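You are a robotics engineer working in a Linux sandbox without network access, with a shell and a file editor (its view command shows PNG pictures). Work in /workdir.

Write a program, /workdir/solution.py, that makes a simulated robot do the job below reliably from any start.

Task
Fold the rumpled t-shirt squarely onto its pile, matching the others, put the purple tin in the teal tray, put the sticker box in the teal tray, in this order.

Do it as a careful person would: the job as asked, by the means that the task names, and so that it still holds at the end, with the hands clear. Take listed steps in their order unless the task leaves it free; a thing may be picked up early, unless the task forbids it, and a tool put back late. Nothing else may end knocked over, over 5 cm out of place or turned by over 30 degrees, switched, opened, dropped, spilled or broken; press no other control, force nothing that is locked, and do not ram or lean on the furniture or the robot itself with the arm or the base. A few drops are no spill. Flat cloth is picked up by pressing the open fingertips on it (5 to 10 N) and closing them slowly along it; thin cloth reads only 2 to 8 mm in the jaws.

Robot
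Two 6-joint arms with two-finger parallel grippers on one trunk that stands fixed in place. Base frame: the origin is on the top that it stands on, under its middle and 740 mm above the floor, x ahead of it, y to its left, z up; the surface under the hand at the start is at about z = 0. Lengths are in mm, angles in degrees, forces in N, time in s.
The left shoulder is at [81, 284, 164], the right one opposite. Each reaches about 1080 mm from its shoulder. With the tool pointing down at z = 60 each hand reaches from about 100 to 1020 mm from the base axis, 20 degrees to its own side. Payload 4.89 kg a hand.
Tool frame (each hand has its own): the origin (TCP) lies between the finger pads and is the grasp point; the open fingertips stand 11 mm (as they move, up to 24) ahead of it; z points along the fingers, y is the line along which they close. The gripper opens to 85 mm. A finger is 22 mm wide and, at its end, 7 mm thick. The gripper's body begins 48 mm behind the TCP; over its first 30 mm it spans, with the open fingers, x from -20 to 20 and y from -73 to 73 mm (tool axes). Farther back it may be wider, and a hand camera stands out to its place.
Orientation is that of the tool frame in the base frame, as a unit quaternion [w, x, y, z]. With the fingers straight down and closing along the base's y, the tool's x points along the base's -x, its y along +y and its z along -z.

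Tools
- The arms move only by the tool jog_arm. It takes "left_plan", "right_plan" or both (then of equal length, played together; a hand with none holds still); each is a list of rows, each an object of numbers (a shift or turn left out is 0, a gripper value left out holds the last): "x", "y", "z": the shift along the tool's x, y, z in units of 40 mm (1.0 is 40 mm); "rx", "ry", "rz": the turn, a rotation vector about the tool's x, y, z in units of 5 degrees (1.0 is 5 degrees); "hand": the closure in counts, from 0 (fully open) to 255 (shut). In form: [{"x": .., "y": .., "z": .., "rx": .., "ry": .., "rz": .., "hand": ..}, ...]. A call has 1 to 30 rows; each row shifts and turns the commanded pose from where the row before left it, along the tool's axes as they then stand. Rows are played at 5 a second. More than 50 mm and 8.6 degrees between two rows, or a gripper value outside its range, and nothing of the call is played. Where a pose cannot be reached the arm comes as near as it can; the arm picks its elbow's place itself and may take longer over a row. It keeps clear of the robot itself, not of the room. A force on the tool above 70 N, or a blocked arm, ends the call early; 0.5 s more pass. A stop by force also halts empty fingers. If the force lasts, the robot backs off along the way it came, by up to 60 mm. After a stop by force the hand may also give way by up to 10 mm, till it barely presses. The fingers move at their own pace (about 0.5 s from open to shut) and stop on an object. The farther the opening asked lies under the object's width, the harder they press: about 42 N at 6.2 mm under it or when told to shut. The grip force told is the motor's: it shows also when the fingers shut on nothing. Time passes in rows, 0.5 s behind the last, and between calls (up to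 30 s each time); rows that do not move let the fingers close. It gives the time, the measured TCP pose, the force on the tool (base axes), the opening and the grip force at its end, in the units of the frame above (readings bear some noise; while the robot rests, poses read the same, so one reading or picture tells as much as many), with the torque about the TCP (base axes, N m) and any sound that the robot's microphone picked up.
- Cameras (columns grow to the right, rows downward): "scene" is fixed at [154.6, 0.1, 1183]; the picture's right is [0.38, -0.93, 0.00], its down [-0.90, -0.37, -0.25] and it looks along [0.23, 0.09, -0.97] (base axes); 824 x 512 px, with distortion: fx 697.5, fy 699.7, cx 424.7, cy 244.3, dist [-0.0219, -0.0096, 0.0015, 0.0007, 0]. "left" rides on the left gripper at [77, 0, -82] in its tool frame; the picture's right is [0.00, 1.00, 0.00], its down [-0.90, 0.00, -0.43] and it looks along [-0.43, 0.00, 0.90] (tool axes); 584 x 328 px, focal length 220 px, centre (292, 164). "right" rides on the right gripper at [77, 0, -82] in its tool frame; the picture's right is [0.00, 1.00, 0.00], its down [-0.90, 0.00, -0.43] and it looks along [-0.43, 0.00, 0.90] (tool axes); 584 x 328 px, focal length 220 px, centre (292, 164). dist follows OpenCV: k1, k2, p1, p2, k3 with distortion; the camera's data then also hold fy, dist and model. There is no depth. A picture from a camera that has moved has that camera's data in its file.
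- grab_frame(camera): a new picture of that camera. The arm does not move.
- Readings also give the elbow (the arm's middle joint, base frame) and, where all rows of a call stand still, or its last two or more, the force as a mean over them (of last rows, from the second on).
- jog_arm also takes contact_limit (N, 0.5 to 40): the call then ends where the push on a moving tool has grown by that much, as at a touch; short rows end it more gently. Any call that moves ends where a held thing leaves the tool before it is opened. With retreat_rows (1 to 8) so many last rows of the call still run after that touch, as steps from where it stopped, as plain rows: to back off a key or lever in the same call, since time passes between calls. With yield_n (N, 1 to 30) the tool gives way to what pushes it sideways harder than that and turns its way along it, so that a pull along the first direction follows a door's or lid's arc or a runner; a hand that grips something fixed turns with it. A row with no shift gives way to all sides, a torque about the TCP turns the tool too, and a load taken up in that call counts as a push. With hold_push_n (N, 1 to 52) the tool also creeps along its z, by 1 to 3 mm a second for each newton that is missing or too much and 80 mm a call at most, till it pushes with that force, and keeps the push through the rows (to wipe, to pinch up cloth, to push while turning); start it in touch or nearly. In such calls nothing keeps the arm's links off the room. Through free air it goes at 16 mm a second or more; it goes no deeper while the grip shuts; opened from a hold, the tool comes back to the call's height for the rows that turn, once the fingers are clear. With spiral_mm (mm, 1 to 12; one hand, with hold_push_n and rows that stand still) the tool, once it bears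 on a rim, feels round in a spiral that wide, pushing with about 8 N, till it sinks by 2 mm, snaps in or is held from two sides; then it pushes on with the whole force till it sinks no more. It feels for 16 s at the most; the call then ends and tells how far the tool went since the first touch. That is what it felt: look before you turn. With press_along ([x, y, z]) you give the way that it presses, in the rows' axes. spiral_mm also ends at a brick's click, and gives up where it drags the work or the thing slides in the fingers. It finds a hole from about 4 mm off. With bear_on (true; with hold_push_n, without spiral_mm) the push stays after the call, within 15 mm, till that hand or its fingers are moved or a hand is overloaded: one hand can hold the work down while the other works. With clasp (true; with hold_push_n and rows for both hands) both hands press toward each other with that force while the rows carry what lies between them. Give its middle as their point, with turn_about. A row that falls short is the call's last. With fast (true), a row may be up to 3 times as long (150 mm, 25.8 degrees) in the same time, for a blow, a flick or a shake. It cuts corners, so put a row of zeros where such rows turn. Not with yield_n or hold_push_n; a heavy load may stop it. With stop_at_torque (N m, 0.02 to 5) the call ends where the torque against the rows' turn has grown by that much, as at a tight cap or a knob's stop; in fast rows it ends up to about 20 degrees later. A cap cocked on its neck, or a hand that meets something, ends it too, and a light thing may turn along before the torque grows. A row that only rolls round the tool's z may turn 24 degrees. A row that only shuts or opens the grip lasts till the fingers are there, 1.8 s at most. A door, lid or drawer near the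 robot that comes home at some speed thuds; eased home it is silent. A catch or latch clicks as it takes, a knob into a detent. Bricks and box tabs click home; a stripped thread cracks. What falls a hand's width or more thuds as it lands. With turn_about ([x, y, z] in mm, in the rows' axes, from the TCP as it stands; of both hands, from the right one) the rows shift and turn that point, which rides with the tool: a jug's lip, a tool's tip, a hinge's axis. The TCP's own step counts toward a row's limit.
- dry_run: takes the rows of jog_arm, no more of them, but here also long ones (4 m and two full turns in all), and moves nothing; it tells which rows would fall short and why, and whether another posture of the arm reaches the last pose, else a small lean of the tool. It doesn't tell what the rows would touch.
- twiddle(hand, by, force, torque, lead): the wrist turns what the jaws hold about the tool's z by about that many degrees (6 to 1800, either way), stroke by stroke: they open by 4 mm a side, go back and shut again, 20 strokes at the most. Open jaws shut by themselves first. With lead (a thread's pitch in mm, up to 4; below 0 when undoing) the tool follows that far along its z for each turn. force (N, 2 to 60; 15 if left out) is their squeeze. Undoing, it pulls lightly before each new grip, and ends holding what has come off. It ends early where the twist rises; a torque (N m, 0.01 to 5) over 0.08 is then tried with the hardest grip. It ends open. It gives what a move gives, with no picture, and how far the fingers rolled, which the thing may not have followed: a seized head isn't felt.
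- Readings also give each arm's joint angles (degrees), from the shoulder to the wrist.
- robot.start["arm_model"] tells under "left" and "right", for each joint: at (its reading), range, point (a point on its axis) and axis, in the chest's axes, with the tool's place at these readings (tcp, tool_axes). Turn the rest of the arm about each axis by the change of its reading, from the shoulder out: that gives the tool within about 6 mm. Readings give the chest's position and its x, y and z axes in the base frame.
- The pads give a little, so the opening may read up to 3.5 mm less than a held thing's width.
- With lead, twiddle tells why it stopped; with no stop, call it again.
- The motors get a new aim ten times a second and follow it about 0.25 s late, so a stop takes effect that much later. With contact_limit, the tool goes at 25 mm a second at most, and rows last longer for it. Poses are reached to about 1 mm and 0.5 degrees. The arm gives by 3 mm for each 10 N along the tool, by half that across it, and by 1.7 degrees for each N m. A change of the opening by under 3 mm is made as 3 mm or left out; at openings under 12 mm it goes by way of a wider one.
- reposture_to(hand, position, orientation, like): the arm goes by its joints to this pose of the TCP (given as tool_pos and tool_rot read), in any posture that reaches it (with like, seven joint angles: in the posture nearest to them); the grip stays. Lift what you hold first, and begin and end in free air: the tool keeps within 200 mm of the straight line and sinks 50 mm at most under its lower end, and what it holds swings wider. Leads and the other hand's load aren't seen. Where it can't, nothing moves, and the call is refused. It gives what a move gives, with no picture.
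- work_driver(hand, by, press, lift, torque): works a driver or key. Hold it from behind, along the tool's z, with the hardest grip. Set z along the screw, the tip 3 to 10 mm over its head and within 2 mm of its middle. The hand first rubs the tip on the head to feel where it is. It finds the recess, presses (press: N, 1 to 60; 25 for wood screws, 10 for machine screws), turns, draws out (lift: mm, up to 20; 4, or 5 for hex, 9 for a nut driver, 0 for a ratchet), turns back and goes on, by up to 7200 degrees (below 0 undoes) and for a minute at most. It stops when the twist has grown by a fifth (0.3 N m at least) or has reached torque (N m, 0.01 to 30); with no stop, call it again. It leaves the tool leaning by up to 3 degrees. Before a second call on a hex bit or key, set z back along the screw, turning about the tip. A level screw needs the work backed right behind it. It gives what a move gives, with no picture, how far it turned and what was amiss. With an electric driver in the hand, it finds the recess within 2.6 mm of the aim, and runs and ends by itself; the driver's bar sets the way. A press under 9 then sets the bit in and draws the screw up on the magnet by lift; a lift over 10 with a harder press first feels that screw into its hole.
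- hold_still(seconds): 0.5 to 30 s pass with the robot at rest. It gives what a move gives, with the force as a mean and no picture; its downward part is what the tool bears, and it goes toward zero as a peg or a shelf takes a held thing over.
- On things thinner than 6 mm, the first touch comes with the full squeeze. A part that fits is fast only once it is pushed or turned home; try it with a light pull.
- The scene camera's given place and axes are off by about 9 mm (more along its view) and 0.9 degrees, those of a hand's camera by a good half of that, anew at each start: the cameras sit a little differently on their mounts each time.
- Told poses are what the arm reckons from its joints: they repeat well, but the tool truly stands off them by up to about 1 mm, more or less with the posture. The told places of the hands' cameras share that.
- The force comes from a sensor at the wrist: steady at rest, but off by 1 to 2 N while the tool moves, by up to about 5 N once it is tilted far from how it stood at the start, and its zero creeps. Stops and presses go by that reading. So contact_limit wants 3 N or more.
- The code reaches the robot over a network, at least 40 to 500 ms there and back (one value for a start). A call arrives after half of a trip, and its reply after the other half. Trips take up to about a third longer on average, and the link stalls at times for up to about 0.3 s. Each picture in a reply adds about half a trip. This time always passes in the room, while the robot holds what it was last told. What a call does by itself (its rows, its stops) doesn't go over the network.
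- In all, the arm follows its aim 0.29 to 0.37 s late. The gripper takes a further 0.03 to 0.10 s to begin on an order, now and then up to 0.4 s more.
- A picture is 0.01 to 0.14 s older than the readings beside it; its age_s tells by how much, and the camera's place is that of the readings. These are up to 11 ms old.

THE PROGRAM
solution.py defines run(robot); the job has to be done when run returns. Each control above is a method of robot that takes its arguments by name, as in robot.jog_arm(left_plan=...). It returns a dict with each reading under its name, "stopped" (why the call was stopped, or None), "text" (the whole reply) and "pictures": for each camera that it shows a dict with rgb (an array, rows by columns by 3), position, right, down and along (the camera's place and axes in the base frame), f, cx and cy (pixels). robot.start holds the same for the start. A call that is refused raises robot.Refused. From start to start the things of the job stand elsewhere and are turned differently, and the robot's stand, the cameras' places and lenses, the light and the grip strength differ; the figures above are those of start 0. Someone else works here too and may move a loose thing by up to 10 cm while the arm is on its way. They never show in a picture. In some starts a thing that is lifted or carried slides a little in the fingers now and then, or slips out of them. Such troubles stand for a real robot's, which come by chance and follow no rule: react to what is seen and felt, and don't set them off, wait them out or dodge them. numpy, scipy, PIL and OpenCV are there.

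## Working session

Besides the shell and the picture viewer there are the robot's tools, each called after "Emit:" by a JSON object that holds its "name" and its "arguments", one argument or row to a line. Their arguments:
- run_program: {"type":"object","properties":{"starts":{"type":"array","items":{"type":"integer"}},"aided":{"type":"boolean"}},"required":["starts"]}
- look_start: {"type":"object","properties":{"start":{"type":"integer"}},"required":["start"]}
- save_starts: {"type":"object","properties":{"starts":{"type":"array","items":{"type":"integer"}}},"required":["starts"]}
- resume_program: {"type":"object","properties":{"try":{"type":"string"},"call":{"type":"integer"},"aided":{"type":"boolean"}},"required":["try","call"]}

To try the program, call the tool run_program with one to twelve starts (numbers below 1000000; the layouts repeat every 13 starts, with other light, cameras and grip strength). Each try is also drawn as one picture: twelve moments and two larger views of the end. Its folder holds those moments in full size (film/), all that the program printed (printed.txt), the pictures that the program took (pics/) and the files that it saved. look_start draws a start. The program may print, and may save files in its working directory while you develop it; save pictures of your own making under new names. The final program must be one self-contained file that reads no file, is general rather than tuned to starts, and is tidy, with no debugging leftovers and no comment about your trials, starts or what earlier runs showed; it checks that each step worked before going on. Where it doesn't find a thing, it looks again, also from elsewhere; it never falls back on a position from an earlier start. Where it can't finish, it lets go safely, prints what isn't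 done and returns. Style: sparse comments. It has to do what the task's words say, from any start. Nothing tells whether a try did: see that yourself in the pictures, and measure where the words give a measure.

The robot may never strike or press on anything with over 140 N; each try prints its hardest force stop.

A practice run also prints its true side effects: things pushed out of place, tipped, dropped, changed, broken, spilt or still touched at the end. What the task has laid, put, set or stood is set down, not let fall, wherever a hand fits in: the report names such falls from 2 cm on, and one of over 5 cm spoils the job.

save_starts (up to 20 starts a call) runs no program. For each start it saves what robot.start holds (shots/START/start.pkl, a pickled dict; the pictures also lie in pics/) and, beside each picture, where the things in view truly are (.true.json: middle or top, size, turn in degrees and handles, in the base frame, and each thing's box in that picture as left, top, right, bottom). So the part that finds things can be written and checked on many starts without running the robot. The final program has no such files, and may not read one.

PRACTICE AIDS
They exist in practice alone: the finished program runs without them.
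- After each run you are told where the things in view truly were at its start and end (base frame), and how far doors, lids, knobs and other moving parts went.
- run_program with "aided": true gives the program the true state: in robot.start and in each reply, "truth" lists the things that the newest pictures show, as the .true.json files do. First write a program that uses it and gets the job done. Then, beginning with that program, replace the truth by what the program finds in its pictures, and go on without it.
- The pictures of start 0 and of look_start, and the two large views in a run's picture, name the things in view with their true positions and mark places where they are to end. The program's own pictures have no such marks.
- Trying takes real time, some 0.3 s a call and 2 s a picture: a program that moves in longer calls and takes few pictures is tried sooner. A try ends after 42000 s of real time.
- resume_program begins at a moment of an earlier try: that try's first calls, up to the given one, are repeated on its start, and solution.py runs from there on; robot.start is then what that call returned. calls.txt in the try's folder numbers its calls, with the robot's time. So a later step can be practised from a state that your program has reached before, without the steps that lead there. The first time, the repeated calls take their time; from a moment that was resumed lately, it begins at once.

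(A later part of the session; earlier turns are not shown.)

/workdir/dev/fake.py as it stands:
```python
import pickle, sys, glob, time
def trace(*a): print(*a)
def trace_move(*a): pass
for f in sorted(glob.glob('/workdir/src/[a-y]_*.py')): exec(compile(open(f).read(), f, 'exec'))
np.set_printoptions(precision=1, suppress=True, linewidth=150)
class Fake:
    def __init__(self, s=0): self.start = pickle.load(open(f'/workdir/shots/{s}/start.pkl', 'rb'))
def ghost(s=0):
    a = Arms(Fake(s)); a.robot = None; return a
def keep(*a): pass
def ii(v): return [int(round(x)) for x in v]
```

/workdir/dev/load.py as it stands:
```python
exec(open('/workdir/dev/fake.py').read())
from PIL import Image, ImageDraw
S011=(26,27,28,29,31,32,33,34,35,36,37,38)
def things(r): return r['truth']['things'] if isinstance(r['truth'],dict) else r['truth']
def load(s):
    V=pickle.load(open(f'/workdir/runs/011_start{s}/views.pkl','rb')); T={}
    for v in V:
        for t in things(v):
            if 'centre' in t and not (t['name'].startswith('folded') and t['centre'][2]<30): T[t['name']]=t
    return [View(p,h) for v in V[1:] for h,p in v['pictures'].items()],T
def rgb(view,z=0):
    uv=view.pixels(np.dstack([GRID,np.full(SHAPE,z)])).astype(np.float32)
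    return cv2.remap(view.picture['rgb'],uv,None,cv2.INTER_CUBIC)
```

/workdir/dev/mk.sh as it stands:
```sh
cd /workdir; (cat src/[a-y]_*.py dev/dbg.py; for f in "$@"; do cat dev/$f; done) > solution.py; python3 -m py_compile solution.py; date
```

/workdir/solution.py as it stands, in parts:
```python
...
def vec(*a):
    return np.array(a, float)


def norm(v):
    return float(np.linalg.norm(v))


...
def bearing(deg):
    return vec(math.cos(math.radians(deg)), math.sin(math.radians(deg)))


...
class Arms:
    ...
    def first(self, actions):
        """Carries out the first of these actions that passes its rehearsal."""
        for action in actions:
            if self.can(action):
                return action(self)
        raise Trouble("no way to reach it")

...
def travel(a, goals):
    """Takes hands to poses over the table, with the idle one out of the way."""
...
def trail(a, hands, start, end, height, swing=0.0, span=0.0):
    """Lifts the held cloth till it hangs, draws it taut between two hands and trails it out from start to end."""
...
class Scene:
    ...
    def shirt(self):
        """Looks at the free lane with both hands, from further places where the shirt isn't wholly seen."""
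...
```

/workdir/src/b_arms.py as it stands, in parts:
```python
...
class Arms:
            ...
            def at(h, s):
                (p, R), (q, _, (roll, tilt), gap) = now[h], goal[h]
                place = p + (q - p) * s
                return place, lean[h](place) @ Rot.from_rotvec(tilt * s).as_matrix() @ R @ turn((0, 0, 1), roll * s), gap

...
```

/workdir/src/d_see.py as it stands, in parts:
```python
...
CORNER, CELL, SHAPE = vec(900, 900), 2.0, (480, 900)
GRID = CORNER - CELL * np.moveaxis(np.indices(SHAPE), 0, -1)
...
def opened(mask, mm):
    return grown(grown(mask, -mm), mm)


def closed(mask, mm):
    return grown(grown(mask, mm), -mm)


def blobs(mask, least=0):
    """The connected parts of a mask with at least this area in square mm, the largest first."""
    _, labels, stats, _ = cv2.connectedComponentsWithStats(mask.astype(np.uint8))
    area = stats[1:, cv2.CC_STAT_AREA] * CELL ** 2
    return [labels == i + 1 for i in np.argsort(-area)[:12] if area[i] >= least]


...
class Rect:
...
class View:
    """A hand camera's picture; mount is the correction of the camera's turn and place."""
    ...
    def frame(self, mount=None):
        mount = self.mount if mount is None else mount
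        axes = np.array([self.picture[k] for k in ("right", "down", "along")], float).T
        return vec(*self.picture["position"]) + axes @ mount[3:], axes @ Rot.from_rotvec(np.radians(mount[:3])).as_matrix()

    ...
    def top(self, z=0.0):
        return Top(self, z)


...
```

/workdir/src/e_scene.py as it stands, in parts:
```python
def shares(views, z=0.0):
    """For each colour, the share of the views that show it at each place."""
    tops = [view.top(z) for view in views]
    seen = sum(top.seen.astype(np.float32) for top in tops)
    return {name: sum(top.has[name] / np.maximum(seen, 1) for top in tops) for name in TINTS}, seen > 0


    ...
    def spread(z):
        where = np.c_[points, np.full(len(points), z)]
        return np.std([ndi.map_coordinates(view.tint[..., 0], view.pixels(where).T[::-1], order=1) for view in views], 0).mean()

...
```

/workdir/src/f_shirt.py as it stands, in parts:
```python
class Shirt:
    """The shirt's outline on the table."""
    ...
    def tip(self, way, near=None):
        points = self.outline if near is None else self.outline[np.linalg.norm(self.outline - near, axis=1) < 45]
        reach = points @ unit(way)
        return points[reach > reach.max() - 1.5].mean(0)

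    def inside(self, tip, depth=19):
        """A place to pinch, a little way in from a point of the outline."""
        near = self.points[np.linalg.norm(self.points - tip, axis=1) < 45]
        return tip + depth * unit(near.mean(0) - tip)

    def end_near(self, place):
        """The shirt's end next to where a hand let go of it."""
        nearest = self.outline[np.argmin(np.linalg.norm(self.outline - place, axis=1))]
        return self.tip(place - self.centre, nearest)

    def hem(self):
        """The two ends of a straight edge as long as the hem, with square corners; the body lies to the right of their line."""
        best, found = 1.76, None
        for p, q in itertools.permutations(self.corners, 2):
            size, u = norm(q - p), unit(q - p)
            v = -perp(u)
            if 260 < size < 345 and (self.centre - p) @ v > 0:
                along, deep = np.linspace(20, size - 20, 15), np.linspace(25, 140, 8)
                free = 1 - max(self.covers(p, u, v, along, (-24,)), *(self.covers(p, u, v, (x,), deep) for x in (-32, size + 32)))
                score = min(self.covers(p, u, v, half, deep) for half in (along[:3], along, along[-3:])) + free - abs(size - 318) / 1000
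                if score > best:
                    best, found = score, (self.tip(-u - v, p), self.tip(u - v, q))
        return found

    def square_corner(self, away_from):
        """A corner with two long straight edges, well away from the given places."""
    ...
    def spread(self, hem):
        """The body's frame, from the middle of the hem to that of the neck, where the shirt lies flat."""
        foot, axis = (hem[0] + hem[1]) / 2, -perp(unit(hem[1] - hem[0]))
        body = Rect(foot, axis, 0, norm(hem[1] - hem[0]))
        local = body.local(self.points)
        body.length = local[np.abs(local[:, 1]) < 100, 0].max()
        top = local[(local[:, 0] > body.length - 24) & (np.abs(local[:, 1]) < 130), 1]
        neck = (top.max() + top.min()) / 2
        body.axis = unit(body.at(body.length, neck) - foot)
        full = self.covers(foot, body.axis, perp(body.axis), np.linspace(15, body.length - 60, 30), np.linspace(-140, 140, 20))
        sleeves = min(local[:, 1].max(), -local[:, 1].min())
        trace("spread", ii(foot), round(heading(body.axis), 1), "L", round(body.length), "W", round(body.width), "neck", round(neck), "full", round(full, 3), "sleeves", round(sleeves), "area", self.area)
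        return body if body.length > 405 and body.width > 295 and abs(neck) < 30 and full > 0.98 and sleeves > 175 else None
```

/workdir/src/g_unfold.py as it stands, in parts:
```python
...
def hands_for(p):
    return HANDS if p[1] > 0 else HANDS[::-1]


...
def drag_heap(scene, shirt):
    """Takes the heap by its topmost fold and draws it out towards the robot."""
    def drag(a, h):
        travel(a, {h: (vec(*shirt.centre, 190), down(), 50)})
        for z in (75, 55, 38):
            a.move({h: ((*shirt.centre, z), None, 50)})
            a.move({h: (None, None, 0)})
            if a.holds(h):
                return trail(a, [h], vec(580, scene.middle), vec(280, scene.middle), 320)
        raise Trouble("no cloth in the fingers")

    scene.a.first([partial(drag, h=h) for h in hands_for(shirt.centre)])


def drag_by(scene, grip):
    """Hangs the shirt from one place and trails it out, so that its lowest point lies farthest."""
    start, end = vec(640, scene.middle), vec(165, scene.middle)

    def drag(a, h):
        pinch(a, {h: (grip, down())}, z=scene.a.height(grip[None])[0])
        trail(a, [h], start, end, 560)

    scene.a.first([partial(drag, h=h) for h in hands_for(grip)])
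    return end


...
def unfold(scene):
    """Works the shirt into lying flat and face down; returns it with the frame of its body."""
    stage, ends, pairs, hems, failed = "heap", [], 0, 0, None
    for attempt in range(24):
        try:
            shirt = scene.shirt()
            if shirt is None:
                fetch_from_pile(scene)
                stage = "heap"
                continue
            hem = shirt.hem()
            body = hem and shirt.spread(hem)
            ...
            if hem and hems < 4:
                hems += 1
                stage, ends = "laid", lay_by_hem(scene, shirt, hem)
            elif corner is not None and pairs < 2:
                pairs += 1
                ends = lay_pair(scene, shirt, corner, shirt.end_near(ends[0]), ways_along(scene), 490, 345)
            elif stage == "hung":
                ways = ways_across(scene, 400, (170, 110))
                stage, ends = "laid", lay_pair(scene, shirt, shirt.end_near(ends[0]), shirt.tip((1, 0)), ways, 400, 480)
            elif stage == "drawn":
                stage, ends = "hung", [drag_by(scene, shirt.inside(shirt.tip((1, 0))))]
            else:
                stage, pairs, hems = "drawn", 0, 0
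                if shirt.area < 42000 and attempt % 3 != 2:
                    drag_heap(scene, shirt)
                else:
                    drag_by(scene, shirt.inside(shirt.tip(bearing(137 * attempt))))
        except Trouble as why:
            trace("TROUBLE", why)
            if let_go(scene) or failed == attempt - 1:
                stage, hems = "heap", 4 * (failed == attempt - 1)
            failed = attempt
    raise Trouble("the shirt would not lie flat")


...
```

```bash
cd /workdir; grep -v "^           \[" runs/015_start45/log.txt | grep -v KEEP | sed -n '12,70p' | cut -c1-210
```

```text
    #22 t=39.1 w=68166 n=14  | r [523, -543, 229] e=[0, -1, -1] F=[0.1, 1.0, -0.2] g=85.1/0.1  
    #24 t=41.1 w=68168 n=4  | r [626, -455, 229] e=[0, 0, -1] F=[0.7, 0.1, 0.1] g=85.1/0.2  
ITEM purple tin [ 580.7844523  -445.73144876] 90 54.0 52.0 tray [ 480.62415459 -510.84299517] 90 168.0 100.0
    #26 t=43.5 w=68170 n=6  | r [580, -446, 109] e=[0, 0, -1] F=[-0.1, 0.2, -0.5] g=85.1/0.1  
    #28 t=44.9 w=68172 n=2  | r [583, -448, 54] e=[0, -1, -1] F=[0.2, 0.6, 0.0] g=64.1/0.1  
    #29 t=46.9 w=68173 n=4 {'contact_limit': 8} | r [582, -447, 23] e=[-1, 0, -1] F=[-0.4, -0.5, -0.3] g=64.1/0.1  
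    #30 t=48.0 w=68174 n=1  | r [582, -447, 23] e=[-1, 0, -1] F=[-0.5, 0.0, -0.3] g=53.2/0.0  
    #31 t=49.5 w=68176 n=1  | r [582, -447, 23] e=[-1, 0, -1] F=[-0.4, 0.0, -0.3] g=50.1/0.4  
    #32 t=51.1 w=68178 n=1  | r [582, -447, 23] e=[-1, 0, -1] F=[-0.4, 0.2, -0.3] g=49.6/3.8  
    #33 t=52.2 w=68179 n=1  | r [582, -447, 23] e=[-1, 0, -1] F=[-0.3, 0.2, 0.3] g=49.6/19.5  
    #34 t=53.5 w=68181 n=3  | r [582, -447, 95] e=[-1, 0, 0] F=[0.1, -0.2, -0.7] g=49.6/19.7  
    #35 t=57.0 w=68186 n=14  | r [480, -466, 53] e=[-1, 0, -1] F=[-0.1, 0.1, -0.7] g=49.6/19.5  
    #36 t=59.2 w=68189 n=7 {'contact_limit': 4} | r [480, -466, 27] e=[0, 0, 6] F=[-0.1, 0.6, 1.0] g=49.6/19.6 STOP stopped in row 7 (right hand): the force on the tool changed by as much as was asked; the comm
    #37 t=60.3 w=68190 n=1  | r [480, -466, 27] e=[0, 0, 0] F=[-0.6, 0.2, 0.0] g=58.5/0.1  
    #38 t=61.4 w=68191 n=2  | r [480, -466, 110] e=[0, 0, 0] F=[0.2, -0.6, -0.9] g=58.5/0.0  
    #39 t=62.3 w=68192 n=1  | r [480, -466, 150] e=[0, 0, 0] F=[-0.3, 0.0, -0.5] g=58.5/0.0  
    #40 t=65.9 w=68195 n=14  | r [521, -511, 230] e=[0, 0, 0] F=[-0.3, 0.3, -0.4] g=85.1/0.0  
    #42 t=67.3 w=68197 n=2  | r [520, -465, 230] e=[-1, 1, 0] F=[0.6, 0.0, -1.0] g=85.1/0.1  
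ITEM purple tin [ 481.87155963 -463.15229358] 90 54.0 50.0 tray [ 480.61894432 -510.93998554] 90 168.0 100.0
    #44 t=68.9 w=68198 n=3  | r [520, -511, 230] e=[-1, 0, 0] F=[0.5, 0.6, -0.3] g=85.1/0.1  
    #46 t=70.8 w=68200 n=3  | r [521, -463, 230] e=[-1, 0, 0] F=[0.2, -0.2, -0.7] g=85.1/0.0  
    #48 t=72.8 w=68202 n=5  | r [648, -555, 230] e=[0, 0, 0] F=[-0.2, 0.2, -0.4] g=85.1/0.1  
ITEM sticker box [ 605.39379475 -544.23150358] 79 75.34741973876953 48.675636291503906 tray [ 480.63822608 -510.96023138] 90 168.0 100.0
    #50 t=76.4 w=68206 n=12  | r [605, -544, 110] e=[0, 0, 0] F=[0.1, -0.1, -0.4] g=85.1/0.0  
    #52 t=77.8 w=68208 n=2  | r [605, -543, 55] e=[1, 0, 0] F=[-0.4, -0.4, 0.0] g=61.3/0.1  
    #53 t=79.7 w=68209 n=4 {'contact_limit': 8} | r [604, -543, 23] e=[0, 1, -1] F=[-0.7, 0.1, 0.0] g=61.3/0.1  
    #54 t=80.8 w=68210 n=1  | r [604, -543, 23] e=[0, 1, -1] F=[-0.2, 0.4, -0.2] g=50.4/0.1  
    #55 t=81.8 w=68211 n=1  | r [604, -543, 23] e=[0, 1, -1] F=[-0.6, 0.1, -0.4] g=46.5/0.0  
    #56 t=82.7 w=68212 n=1  | r [604, -543, 23] e=[0, 1, -1] F=[-0.4, -0.1, 0.0] g=45.1/2.6  
    #57 t=83.6 w=68213 n=1  | r [604, -543, 23] e=[0, 1, -1] F=[-0.6, -0.4, -0.1] g=44.8/12.5  
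    #58 t=84.9 w=68215 n=3  | r [604, -543, 95] e=[0, 0, 0] F=[0.2, 0.0, -1.1] g=44.8/12.6  
    #59 t=87.0 w=68218 n=7  | r [481, -548, 54] e=[0, 0, 0] F=[-0.1, 0.3, -0.7] g=44.8/13.5  
    #60 t=89.2 w=68221 n=7 {'contact_limit': 4} | r [481, -549, 27] e=[0, -1, 6] F=[0.1, 0.0, 0.0] g=44.8/12.5 STOP stopped in row 7 (right hand): the force on the tool changed by as much as was asked; the comm
    #61 t=90.3 w=68222 n=1  | r [481, -549, 27] e=[0, 0, 0] F=[-0.2, 0.0, -0.3] g=54.0/0.0  
    #62 t=91.4 w=68223 n=2  | r [480, -548, 110] e=[0, 0, 0] F=[-0.5, -0.1, -1.2] g=54.0/0.1  
    #63 t=92.3 w=68224 n=1  | r [481, -548, 150] e=[0, 0, 0] F=[-0.4, -0.1, -0.8] g=54.0/0.1  
    #64 t=95.9 w=68226 n=14  | r [521, -511, 230] e=[0, 0, 0] F=[-0.3, 0.3, -0.3] g=84.8/0.1  
    #66 t=97.5 w=68228 n=3  | r [522, -463, 230] e=[0, 0, 0] F=[-0.1, -0.4, -0.5] g=84.8/0.0  
    #68 t=99.1 w=68229 n=3  | r [520, -548, 230] e=[0, 0, 0] F=[0.3, 0.3, -0.5] g=84.8/0.0  
ITEM sticker box [ 482.68656716 -555.26616915] 90 78.0 50.0 tray [ 480.68432458 -510.88899591] 90 168.0 100.0
    #70 t=100.6 w=68231 n=2  | r [520, -548, 300] e=[0, 0, 0] F=[0.0, 0.2, -0.5] g=84.8/0.1  
```

```bash
cd /workdir; cat > dev/t12.py <<'EOF'
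exec(open('/workdir/dev/load.py').read())
def px(p,o=(0,0)): q=(CORNER-p)/CELL; return (q[1]-o[0],q[0]-o[1])
W=Image.new('RGB',(1650,990)); n=0
for s,tag in ((0,'a'),(0,'b'),(0,'d'),(0,'f'),(4,'b'),(4,'d'),(4,'f'),(5,'d'),(5,'f'),(10,'d'),(10,'f'),(14,'d'),(1,'f'),(3,'d'),(12,'d')):
    r=pickle.load(open(f'/workdir/runs/006_start{s}/{tag}_scene.pkl','rb'))
    v=View(r['pictures']['scene'],'left'); v.free[:]=1
    sh,seen=shares([v]); room=(GRID[...,0]<730)&(GRID[...,0]>120)&~((GRID[...,1]<-130)&(GRID[...,0]<390))&(abs(GRID[...,1])<450)
    S=Shirt(blobs(closed(opened((sh['cloth']>0.6)&room,4),5))[0],sh['grey']>0.6)
    im=Image.fromarray(rgb(v)); d=ImageDraw.Draw(im); d.line([px(p) for p in S.outline],fill='white')
    h=S.hem(); c=S.square_corner([S.tip((0,1)),S.tip((0,-1))])
    def dot(p,col): x,y=px(p); d.ellipse((x-4,y-4,x+4,y+4),fill=col)
    if h: dot(h[0],'red'); dot(h[1],'lime'); S.spread(h)
    if c is not None: dot(S.inside(c),'blue')
    dot(S.inside(S.tip((1,0))),'yellow')
    im=im.crop((250,65,580,395)); ImageDraw.Draw(im).text((3,3),f'{s}{tag} pr {S.printed} A {S.area}'); W.paste(im,(n%5*330,n//5*330)); n+=1
W.save('/workdir/pics/v.png')
EOF
python3 dev/t12.py
```

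```text
spread [478, 262] -47.0 L 316 W 309 neck -71 full 0.89 sleeves 164 area 89904.0
spread [314, 22] 13.4 L 295 W 293 neck 12 full 0.98 sleeves 217 area 95188.0
spread [333, 100] 0.9 L 325 W 299 neck 1 full 1.0 sleeves 216 area 111560.0
spread [303, 74] 4.0 L 336 W 294 neck -2 full 1.0 sleeves 197 area 110396.0
spread [323, 103] 2.5 L 402 W 308 neck -7 full 1.0 sleeves 170 area 131292.0
spread [301, 65] -8.0 L 346 W 304 neck -86 full 0.76 sleeves 155 area 86336.0
```

View /workdir/pics/v.png

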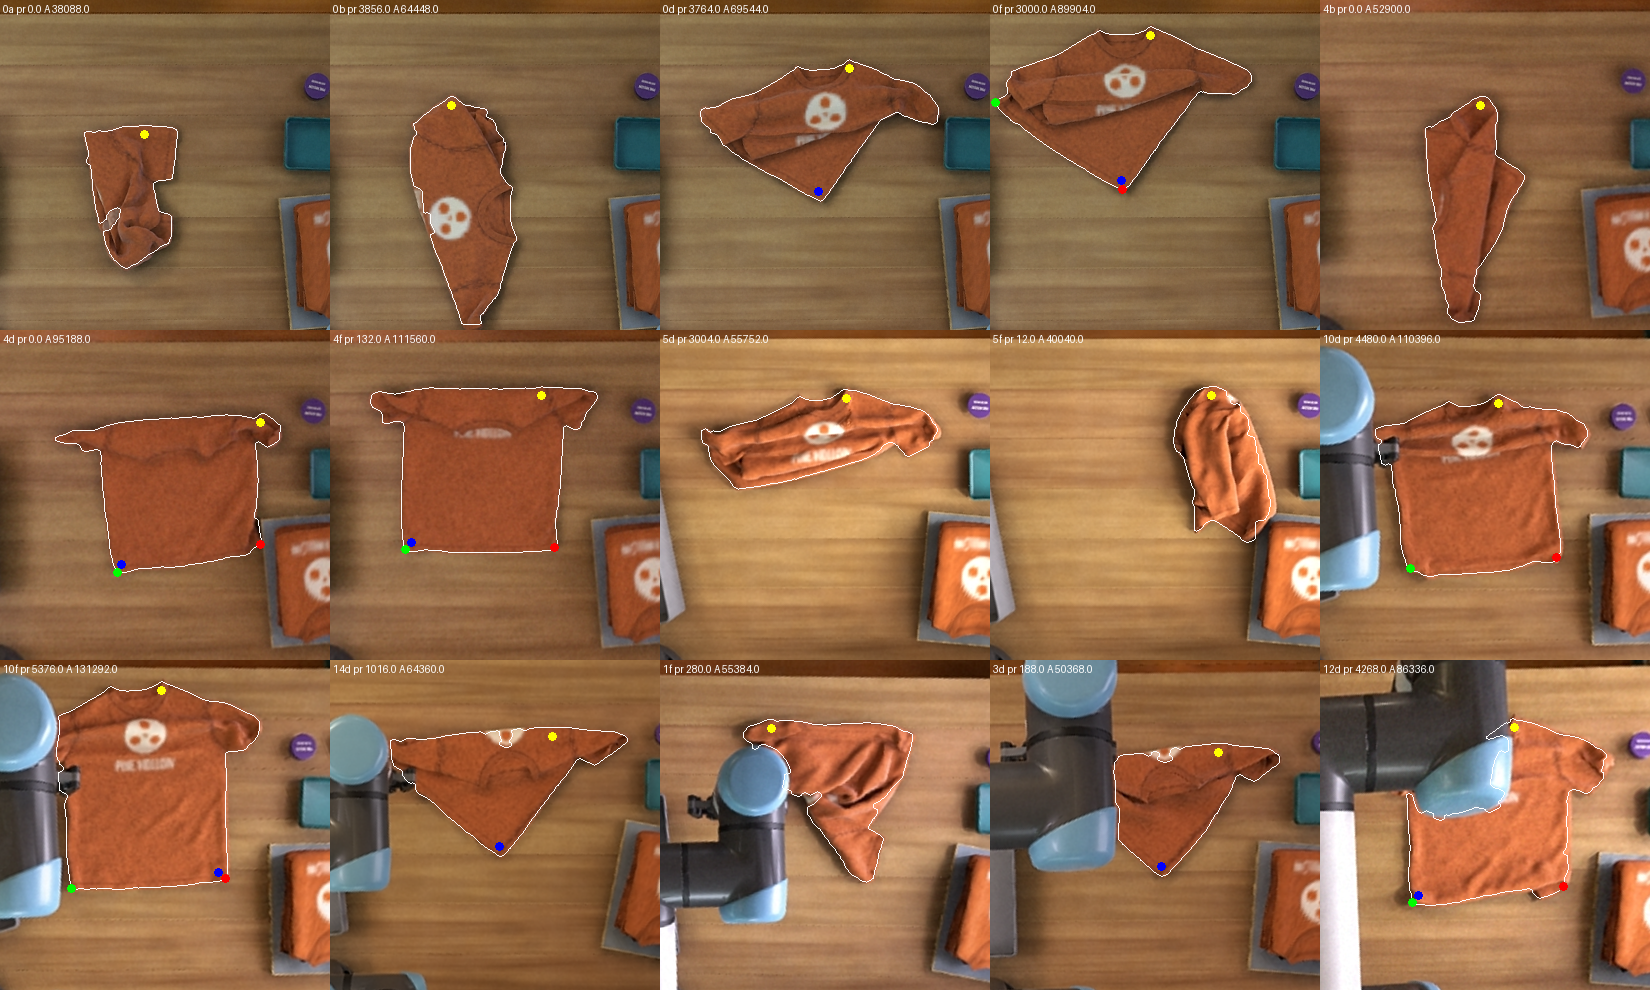

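```bash
cd /workdir; python3 - <<'EOF'
s=open('src/f_shirt.py').read()
s=s.replace("np.linspace(25, 140, 8)","np.linspace(25, 190, 9)").replace("body.length > 405 and body.width > 295","body.length > 400 and body.width > 292")
s=s.replace('''    def inside(self''','''    def farthest(self, place):
        return self.tip(self.outline[np.argmax(np.linalg.norm(self.outline - place, axis=1))] - place)

    def inside(self''')
open('src/f_shirt.py','w').write(s)
s=open('src/g_unfold.py').read()
s=s.replace("shirt.end_near(ends[0]), shirt.tip((1, 0))","shirt.end_near(ends[0]), shirt.farthest(ends[0])")
s=s.replace('''stage, ends = "hung", [drag_by(scene, shirt.inside(shirt.tip((1, 0))))]''','''stage, ends = "hung", drag_by(scene, shirt.inside(shirt.farthest(ends[0])))''')
s=s.replace('''                stage, pairs, hems = "drawn", 0, 0
                if shirt.area < 42000 and attempt % 3 != 2:
                    drag_heap(scene, shirt)
                else:
                    drag_by(scene, shirt.inside(shirt.tip(bearing(137 * attempt))))
''','''                heaped = shirt.area < 42000 and attempt % 3 != 2
                ends = drag_heap(scene, shirt) if heaped else drag_by(scene, shirt.inside(shirt.tip(bearing(137 * attempt))))
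                stage, pairs, hems = "drawn", 0, 0
''')
s=s.replace('''    scene.a.first([partial(drag, h=h) for h in hands_for(grip)])
    return end
''','''    scene.a.first([partial(drag, h=h) for h in hands_for(grip)])
    return [end]
''')
s=s.replace('''    def drag(a, h):
        travel(''','''    start, end = vec(580, scene.middle), vec(280, scene.middle)

    def drag(a, h):
        travel(''').replace("trail(a, [h], vec(580, scene.middle), vec(280, scene.middle), 320)","trail(a, [h], start, end, 320)")
s=s.replace('''for h in hands_for(shirt.centre)])
''','''for h in hands_for(shirt.centre)])
    return [end]
''').replace("range(24)","range(9)")
open('src/g_unfold.py','w').write(s)
EOF
python3 dev/t11.py 26 | cut -c1-200; sh dev/mk.sh; python3 -m pyflakes solution.py 2>/dev/null | head
```

```text
26 0 lane -178.0 412.0 middle 2.0 2.0 {'purple tin': [600, -253], 'sticker box': [595, -360], 'teal tray': [483, -275]}
   hem wrong: ok (42 no, 4s) [[572, 112], [268, 112]] 
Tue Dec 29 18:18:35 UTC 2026
```

Emit:
{"name": "run_program", "arguments": {
  "starts": [52,53,55,58,59,61,62,64],
  "aided": true
}}

```text
start 52: the program ran to its end; ended at 345 s after 139 calls; force stops 1, the hardest at 160 N; side effects: none; picture: runs/016_start52/film.png
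truly, at the start (base frame, mm): orange t-shirt middle [518.0, 59.0, 32.0], its own corners (two of the hem, then the upper outer ends) [[439.0, 55.0, 1.0], [511.0, 64.0, 1.0], [567.0, -39.0, 1.0], [463.0, 136.0, 1.0]], the middle of its top edge [602.0, 37.0, 5.0], 20% lying open; purple tin middle [596.0, -245.0, 9.0], turned 76.0 degrees; tee tray top [482.0, -266.0, 4.0], turned 88.0 degrees; sticker box middle [592.0, -350.0, 10.0], turned 119.0 degrees; teal tray middle [482.0, -266.0, 11.0], turned 88.0 degrees
truly, at the end (base frame, mm): orange t-shirt middle [299.0, -1.0, 21.0], its own corners (two of the hem, then the upper outer ends) [[278.0, 67.0, 13.0], [196.0, 82.0, 2.0], [354.0, -109.0, 13.0], [352.0, 37.0, 1.0]], the middle of its top edge [449.0, -29.0, 2.0], 31% lying open; purple tin middle [596.0, -245.0, 9.0], turned 76.0 degrees; tee tray top [482.0, -266.0, 4.0], turned 88.0 degrees; sticker box middle [592.0, -350.0, 10.0], turned 119.0 degrees; folded orange t-shirt middle [259.0, -294.0, 43.0], turned 96.0 degrees; folded orange t-shirt middle [257.0, -289.0, 22.0], turned 94.0 degrees; shirt board middle [260.0, -289.0, 6.0], turned 95.0 degrees; teal tray middle [482.0, -266.0, 11.0], turned 88.0 degrees
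Not done: fold the t-shirt onto its pile; put the purple tin in the teal tray; put the sticker box in the teal tray (the shirt would not fold neatly).

start 53: the program ran to its end; ended at 322 s after 173 calls; force stops 0; side effects: none; picture: runs/016_start53/film.png
truly, at the start (base frame, mm): orange t-shirt middle [512.0, 41.0, 32.0], its own corners (two of the hem, then the upper outer ends) [[591.0, 45.0, 1.0], [519.0, 36.0, 1.0], [463.0, 139.0, 1.0], [567.0, -36.0, 1.0]], the middle of its top edge [428.0, 63.0, 5.0], 20% lying open; purple tin middle [583.0, -261.0, 9.0], turned 79.0 degrees; tee tray top [482.0, -303.0, 4.0], turned 90.0 degrees; sticker box middle [574.0, -354.0, 10.0], turned 89.0 degrees; teal tray middle [482.0, -303.0, 11.0], turned 90.0 degrees; folded orange t-shirt middle [264.0, -269.0, 43.0], turned 81.0 degrees; folded orange t-shirt middle [267.0, -256.0, 22.0], turned 78.0 degrees; shirt board middle [266.0, -264.0, 6.0], turned 79.0 degrees
truly, at the end (base frame, mm): orange t-shirt middle [307.0, -274.0, 65.0], its own corners (two of the hem, then the upper outer ends) [[215.0, -334.0, 66.0], [252.0, -214.0, 69.0], [297.0, -215.0, 64.0], [283.0, -328.0, 72.0]], the middle of its top edge [190.0, -247.0, 55.0], 29% lying open; purple tin middle [482.0, -260.0, 13.0], turned 138.0 degrees; tee tray top [481.0, -303.0, 4.0], turned 89.0 degrees; sticker box middle [483.0, -341.0, 14.0], turned 89.0 degrees; teal tray middle [481.0, -303.0, 11.0], turned 89.0 degrees; folded orange t-shirt middle [264.0, -269.0, 43.0], turned 81.0 degrees; folded orange t-shirt middle [267.0, -256.0, 22.0], turned 78.0 degrees; shirt board middle [266.0, -264.0, 6.0], turned 79.0 degrees

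start 55: the program ran to its end; ended at 219 s after 95 calls; force stops 0; side effects: none; picture: runs/016_start55/film.png
truly, at the start (base frame, mm): orange t-shirt middle [512.0, 41.0, 32.0], its own corners (two of the hem, then the upper outer ends) [[591.0, 45.0, 1.0], [519.0, 36.0, 1.0], [463.0, 139.0, 1.0], [567.0, -36.0, 1.0]], the middle of its top edge [428.0, 63.0, 5.0], 20% lying open; purple tin middle [598.0, -255.0, 9.0], turned 102.0 degrees; tee tray top [483.0, -280.0, 4.0], turned 89.0 degrees; sticker box middle [587.0, -357.0, 10.0], turned 95.0 degrees; teal tray middle [483.0, -280.0, 11.0], turned 89.0 degrees; folded orange t-shirt middle [264.0, -226.0, 43.0], turned 86.0 degrees; folded orange t-shirt middle [266.0, -214.0, 22.0], turned 84.0 degrees; shirt board middle [265.0, -221.0, 6.0], turned 85.0 degrees
truly, at the end (base frame, mm): orange t-shirt middle [450.0, 68.0, 8.0], its own corners (two of the hem, then the upper outer ends) [[225.0, 42.0, 16.0], [231.0, 119.0, 19.0], [532.0, 112.0, 24.0], [561.0, -15.0, 17.0]], the middle of its top edge [647.0, 70.0, 4.0], 52% lying open; purple tin middle [598.0, -255.0, 9.0], turned 102.0 degrees; tee tray top [483.0, -280.0, 4.0], turned 89.0 degrees; sticker box middle [587.0, -357.0, 10.0], turned 95.0 degrees; folded orange t-shirt middle [264.0, -226.0, 43.0], turned 86.0 degrees; folded orange t-shirt middle [266.0, -214.0, 22.0], turned 84.0 degrees; shirt board middle [265.0, -221.0, 6.0], turned 85.0 degrees; teal tray middle [483.0, -280.0, 11.0], turned 89.0 degrees
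Not done: fold the t-shirt onto its pile; put the purple tin in the teal tray; put the sticker box in the teal tray (the shirt would not fold neatly).

start 58: the program ran to its end; ended at 318 s after 150 calls; force stops 0; side effects: none; picture: runs/016_start58/film.png
truly, at the start (base frame, mm): orange t-shirt middle [518.0, -141.0, 32.0], its own corners (two of the hem, then the upper outer ends) [[439.0, -145.0, 1.0], [511.0, -136.0, 1.0], [567.0, -239.0, 1.0], [463.0, -64.0, 1.0]], the middle of its top edge [602.0, -163.0, 5.0], 20% lying open; purple tin middle [580.0, -444.0, 9.0], turned 102.0 degrees; tee tray top [480.0, -510.0, 4.0], turned 90.0 degrees; sticker box middle [604.0, -543.0, 10.0], turned 78.0 degrees; shirt basket middle [333.0, 297.0, 45.0], turned 169.0 degrees
truly, at the end (base frame, mm): orange t-shirt middle [381.0, -114.0, 12.0], its own corners (two of the hem, then the upper outer ends) [[181.0, -115.0, 26.0], [345.0, -72.0, 1.0], [589.0, -18.0, 2.0], [443.0, -114.0, 15.0]], the middle of its top edge [508.0, -222.0, 12.0], 45% lying open; purple tin middle [580.0, -444.0, 9.0], turned 102.0 degrees; tee tray top [480.0, -510.0, 4.0], turned 90.0 degrees; sticker box middle [604.0, -543.0, 10.0], turned 78.0 degrees; folded orange t-shirt middle [282.0, -557.0, 43.0], turned 92.0 degrees
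Not done: fold the t-shirt onto its pile; put the purple tin in the teal tray; put the sticker box in the teal tray (the shirt would not fold neatly).

start 59: the program ran to its end; ended at 345 s after 172 calls; force stops 0; side effects: none; picture: runs/016_start59/film.png
truly, at the start (base frame, mm): orange t-shirt middle [512.0, -159.0, 32.0], its own corners (two of the hem, then the upper outer ends) [[591.0, -154.0, 1.0], [519.0, -163.0, 1.0], [463.0, -61.0, 1.0], [567.0, -236.0, 1.0]], the middle of its top edge [428.0, -137.0, 5.0], 20% lying open; purple tin middle [607.0, -438.0, 9.0], turned 81.0 degrees; tee tray top [476.0, -519.0, 4.0], turned 93.0 degrees; sticker box middle [576.0, -555.0, 10.0], turned 90.0 degrees; teal tray middle [476.0, -519.0, 11.0], turned 93.0 degrees; folded orange t-shirt middle [258.0, -566.0, 43.0], turned 84.0 degrees; folded orange t-shirt middle [260.0, -553.0, 22.0], turned 81.0 degrees; shirt board middle [260.0, -562.0, 6.0], turned 83.0 degrees
truly, at the end (base frame, mm): orange t-shirt middle [295.0, -572.0, 66.0], its own corners (two of the hem, then the upper outer ends) [[231.0, -672.0, 20.0], [259.0, -509.0, 73.0], [281.0, -533.0, 79.0], [228.0, -584.0, 68.0]], the middle of its top edge [165.0, -554.0, 55.0], 33% lying open; purple tin middle [472.0, -476.0, 13.0], turned 81.0 degrees; tee tray top [477.0, -519.0, 4.0], turned 93.0 degrees; sticker box middle [476.0, -556.0, 14.0], turned 93.0 degrees; teal tray middle [477.0, -519.0, 11.0], turned 93.0 degrees; folded orange t-shirt middle [258.0, -566.0, 43.0], turned 84.0 degrees; folded orange t-shirt middle [260.0, -553.0, 22.0], turned 81.0 degrees; shirt board middle [260.0, -562.0, 6.0], turned 83.0 degrees; shirt basket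 middle [379.0, 293.0, 45.0], turned 178.0 degrees

start 61: the program ran to its end; ended at 333 s after 159 calls; force stops 0; side effects: none; picture: runs/016_start61/film.png
truly, at the start (base frame, mm): orange t-shirt middle [518.0, 109.0, 32.0], its own corners (two of the hem, then the upper outer ends) [[439.0, 105.0, 1.0], [511.0, 114.0, 1.0], [567.0, 11.0, 1.0], [463.0, 186.0, 1.0]], the middle of its top edge [602.0, 87.0, 5.0], 20% lying open; purple tin middle [602.0, -181.0, 9.0], turned 94.0 degrees; tee tray top [478.0, -168.0, 4.0], turned 88.0 degrees; sticker box middle [597.0, -303.0, 10.0], turned 96.0 degrees; teal tray middle [478.0, -168.0, 11.0], turned 88.0 degrees; folded orange t-shirt middle [247.0, -180.0, 43.0], turned 73.0 degrees; folded orange t-shirt middle [252.0, -174.0, 22.0], turned 70.0 degrees; shirt basket middle [377.0, 538.0, 45.0], turned 177.0 degrees; shirt board middle [250.0, -176.0, 6.0], turned 71.0 degrees
truly, at the end (base frame, mm): orange t-shirt middle [401.0, 123.0, 12.0], its own corners (two of the hem, then the upper outer ends) [[262.0, 283.0, 2.0], [273.0, -14.0, 2.0], [307.0, -26.0, 7.0], [571.0, 270.0, 1.0]], the middle of its top edge [504.0, 36.0, 2.0], 59% lying open; purple tin middle [602.0, -181.0, 9.0], turned 94.0 degrees; tee tray top [478.0, -168.0, 4.0], turned 88.0 degrees; sticker box middle [597.0, -303.0, 10.0], turned 96.0 degrees; folded orange t-shirt middle [247.0, -180.0, 43.0], turned 73.0 degrees; folded orange t-shirt middle [252.0, -174.0, 22.0], turned 70.0 degrees; shirt board middle [250.0, -176.0, 6.0], turned 71.0 degrees; shirt basket middle [377.0, 538.0, 45.0], turned 177.0 degrees; teal tray middle [478.0, -168.0, 11.0], turned 88.0 degrees
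Not done: fold the t-shirt onto its pile; put the purple tin in the teal tray; put the sticker box in the teal tray (the shirt would not fold neatly).

start 62: the program ran to its end; ended at 243 s after 116 calls; force stops 0; side effects: none; picture: runs/016_start62/film.png
truly, at the start (base frame, mm): orange t-shirt middle [518.0, 59.0, 32.0], its own corners (two of the hem, then the upper outer ends) [[439.0, 55.0, 1.0], [511.0, 64.0, 1.0], [567.0, -39.0, 1.0], [463.0, 136.0, 1.0]], the middle of its top edge [602.0, 37.0, 5.0], 20% lying open; purple tin middle [585.0, -228.0, 9.0], turned 91.0 degrees; tee tray top [473.0, -309.0, 4.0], turned 88.0 degrees; sticker box middle [597.0, -340.0, 10.0], turned 106.0 degrees; teal tray middle [473.0, -309.0, 11.0], turned 88.0 degrees; shirt basket middle [349.0, 489.0, 45.0], turned -164.0 degrees; folded orange t-shirt middle [266.0, -281.0, 43.0], turned 92.0 degrees; folded orange t-shirt middle [266.0, -273.0, 22.0], turned 90.0 degrees
truly, at the end (base frame, mm): orange t-shirt middle [441.0, 5.0, 5.0], its own corners (two of the hem, then the upper outer ends) [[233.0, -149.0, 2.0], [215.0, 123.0, 13.0], [516.0, 157.0, 1.0], [534.0, -140.0, 2.0]], the middle of its top edge [636.0, 15.0, 3.0], 88% lying open; purple tin middle [585.0, -228.0, 9.0], turned 91.0 degrees; tee tray top [473.0, -309.0, 4.0], turned 88.0 degrees; sticker box middle [597.0, -340.0, 10.0], turned 106.0 degrees; folded orange t-shirt middle [266.0, -281.0, 43.0], turned 92.0 degrees; folded orange t-shirt middle [266.0, -273.0, 22.0], turned 90.0 degrees; shirt board middle [267.0, -276.0, 6.0], turned 91.0 degrees; teal tray middle [473.0, -309.0, 11.0], turned 88.0 degrees; shirt basket middle [349.0, 489.0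, 45.0], turned -164.0 degrees
Not done: fold the t-shirt onto its pile; put the purple tin in the teal tray; put the sticker box in the teal tray (the shirt would not fold neatly).

start 64: the program ran to its end; ended at 264 s after 118 calls; force stops 0; side effects: none; picture: runs/016_start64/film.png
truly, at the start (base frame, mm): orange t-shirt middle [518.0, 59.0, 32.0], its own corners (two of the hem, then the upper outer ends) [[439.0, 55.0, 1.0], [511.0, 64.0, 1.0], [567.0, -39.0, 1.0], [463.0, 136.0, 1.0]], the middle of its top edge [602.0, 37.0, 5.0], 20% lying open; purple tin middle [582.0, -223.0, 9.0], turned 88.0 degrees; tee tray top [453.0, -322.0, 4.0], turned 89.0 degrees; sticker box middle [552.0, -348.0, 10.0], turned 90.0 degrees; teal tray middle [453.0, -322.0, 11.0], turned 89.0 degrees; folded orange t-shirt middle [236.0, -240.0, 43.0], turned 86.0 degrees; folded orange t-shirt middle [237.0, -228.0, 22.0], turned 84.0 degrees; shirt board middle [237.0, -235.0, 6.0], turned 85.0 degrees
truly, at the end (base frame, mm): orange t-shirt middle [314.0, 60.0, 19.0], its own corners (two of the hem, then the upper outer ends) [[431.0, 80.0, 12.0], [425.0, 95.0, 1.0], [363.0, -19.0, 10.0], [304.0, 96.0, 43.0]], the middle of its top edge [172.0, 64.0, 33.0], 28% lying open; purple tin middle [582.0, -223.0, 9.0], turned 88.0 degrees; tee tray top [453.0, -322.0, 4.0], turned 89.0 degrees; sticker box middle [552.0, -348.0, 10.0], turned 90.0 degrees; folded orange t-shirt middle [236.0, -240.0, 43.0], turned 86.0 degrees; folded orange t-shirt middle [237.0, -228.0, 22.0], turned 84.0 degrees; shirt board middle [237.0, -235.0, 6.0], turned 85.0 degrees
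Not done: fold the t-shirt onto its pile; put the purple tin in the teal tray; put the sticker box in the teal tray (the shirt would not fold neatly).
```

```bash
cd /workdir; cat > dev/ks.py <<'EOF'
exec(open('/workdir/dev/load.py').read())
def views_of(f): return [View(*v) for v in pickle.load(open(f,'rb'))]
def blend(V,z=0):
    num=0; den=0
    for v in V:
        w=v.top(z).seen*np.exp(-np.linalg.norm(GRID-v.frame()[0][:2],axis=2)/25)
        num=num+rgb(v,z)*w[...,None]; den=den+w
    return (num/np.maximum(den,1e-30)[...,None]).astype(np.uint8)
def tile(f,sc,size):
    V=views_of(f)
    if 'stacked' in f or 'pile' in f:
        im=Image.fromarray(blend(V,65)); c=sc['pile']['centre']; half=100
        P=Rect(**sc['pile']); ImageDraw.Draw(im).polygon([tuple(((CORNER-P.at(a*P.length/2,b*P.width/2))/CELL)[::-1]) for a,b in ((1,1),(1,-1),(-1,-1),(-1,1))],outline='cyan')
    else: im=Image.fromarray(blend(V)); c=vec(430,sc['middle']); half=165
    r,k=((CORNER-c)/CELL).astype(int)
    return im.crop((k-half,r-half,k+half,r+half)).resize((size,size),Image.LANCZOS)
if __name__=='__main__':
    run=sys.argv[1]; starts=sys.argv[2].split(','); size=int(sys.argv[3]) if len(sys.argv)>3 else 200
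    sl=slice(*[int(x) if x else None for x in sys.argv[4].split(':')]) if len(sys.argv)>4 else slice(None)
    per=1800//size; rows=[]
    for s in starts:
        d=f'/workdir/runs/{run}_start{s}'
        sc=pickle.load(open(d+'/scene.pkl','rb'))
        fs=[f for f in sorted(glob.glob(d+'/k*.pkl')) if f.endswith(('shirt.pkl','stacked.pkl'))][sl]
        T=[]
        for f in fs:
            t=tile(f,sc,size); ImageDraw.Draw(t).text((3,3),f'{s} {f.split("/")[-1][1:3]}'); T.append(t)
        rows+=[T[i:i+per] for i in range(0,len(T),per)]
    if len(sys.argv)>5:
        T=sum(rows,[]); rows=[T[i:i+per] for i in range(0,len(T),per)]
    W=Image.new('RGB',(size*max(map(len,rows)),size*len(rows)))
    for i,row in enumerate(rows):
        for j,t in enumerate(row): W.paste(t,(j*size,i*size))
    W.save('/workdir/pics/v.png')
EOF
python3 dev/ks.py 016 52,53,55,58,59,61,62,64 180; for s in 52 53 55 58; do echo == $s; grep -E "STAGE|TROUBLE|RECT|spread" runs/016_start$s/log.txt | cut -c1-170; done
```

```text
== 52
STAGE heap area 28220.0 printed 0.0 hem None corner None
STAGE drawn area 31048.0 printed 0.0 hem None corner None
STAGE hung area 34828.0 printed 0.0 hem None corner None
STAGE laid area 103388.0 printed 0.0 hem None corner [628.  47.]
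TROUBLE stopped in row 17 (right hand): the force on the tool passed its limit at 160 N (the readings are from after the stop); the commanded pose is now the measured one
STAGE heap area 50780.0 printed 0.0 hem None corner None
STAGE drawn area 36692.0 printed 0.0 hem None corner None
STAGE hung area 49188.0 printed 0.0 hem None corner None
TROUBLE stopped in row 6 (right hand): the held thing left the tool; the commanded pose is now the measured one
STAGE heap area 37344.0 printed 0.0 hem None corner None
STAGE drawn area 41128.0 printed 0.0 hem None corner None
TROUBLE the shirt would not lie flat
== 53
STAGE heap area 24008.0 printed 0.0 hem None corner None
STAGE drawn area 29316.0 printed 0.0 hem None corner None
STAGE hung area 45452.0 printed 0.0 hem None corner None
spread [402, 228] -87.2 L 328 W 308 neck 0 full 1.0 sleeves 224 area 112096.0
STAGE laid area 112096.0 printed 0.0 hem [[248, 220], [556, 235]] corner [556.         235.33333333]
spread [228, 39] -0.6 L 432 W 322 neck 9 full 0.983 sleeves 189 area 134932.0
STAGE laid area 134932.0 printed 0.0 hem [[223, -122], [233, 200]] corner None
RECT [434, -10] -2.8 446 288 0.834
RECT [435, 39] -0.0 448 180 0.93
RECT [541, 38] -0.8 227 180 0.901
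== 55
STAGE heap area 27208.0 printed 0.0 hem None corner None
STAGE drawn area 34068.0 printed 0.0 hem None corner None
STAGE hung area 44212.0 printed 8.0 hem None corner None
spread [425, 243] -87.7 L 311 W 306 neck 0 full 1.0 sleeves 233 area 104268.0
STAGE laid area 104268.0 printed 0.0 hem [[272, 236], [578, 249]] corner [579.2 247.6]
spread [242, 88] -3.8 L 417 W 305 neck -7 full 1.0 sleeves 177 area 130368.0
STAGE laid area 130368.0 printed 0.0 hem [[234, -64], [250, 240]] corner [ 590.  -102.4]
RECT [435, 38] -6.6 445 261 0.86
TROUBLE a hand fell short
== 58
STAGE heap area 26756.0 printed 0.0 hem None corner None
STAGE drawn area 27684.0 printed 0.0 hem None corner None
STAGE hung area 44168.0 printed 0.0 hem None corner None
STAGE laid area 73876.0 printed 0.0 hem None corner [ 479.33333333 -169.66666667]
spread [406, -308] 92.3 L 416 W 272 neck 23 full 0.962 sleeves 198 area 120916.0
STAGE laid area 120916.0 printed 0.0 hem [[542, -310], [270, -306]] corner [ 542.  -310.5]
STAGE laid area 110348.0 printed 2916.0 hem None corner None
STAGE drawn area 43932.0 printed 320.0 hem None corner None
STAGE hung area 50928.0 printed 0.0 hem None corner None
STAGE laid area 87712.0 printed 2120.0 hem None corner None
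TROUBLE the shirt would not lie flat
```

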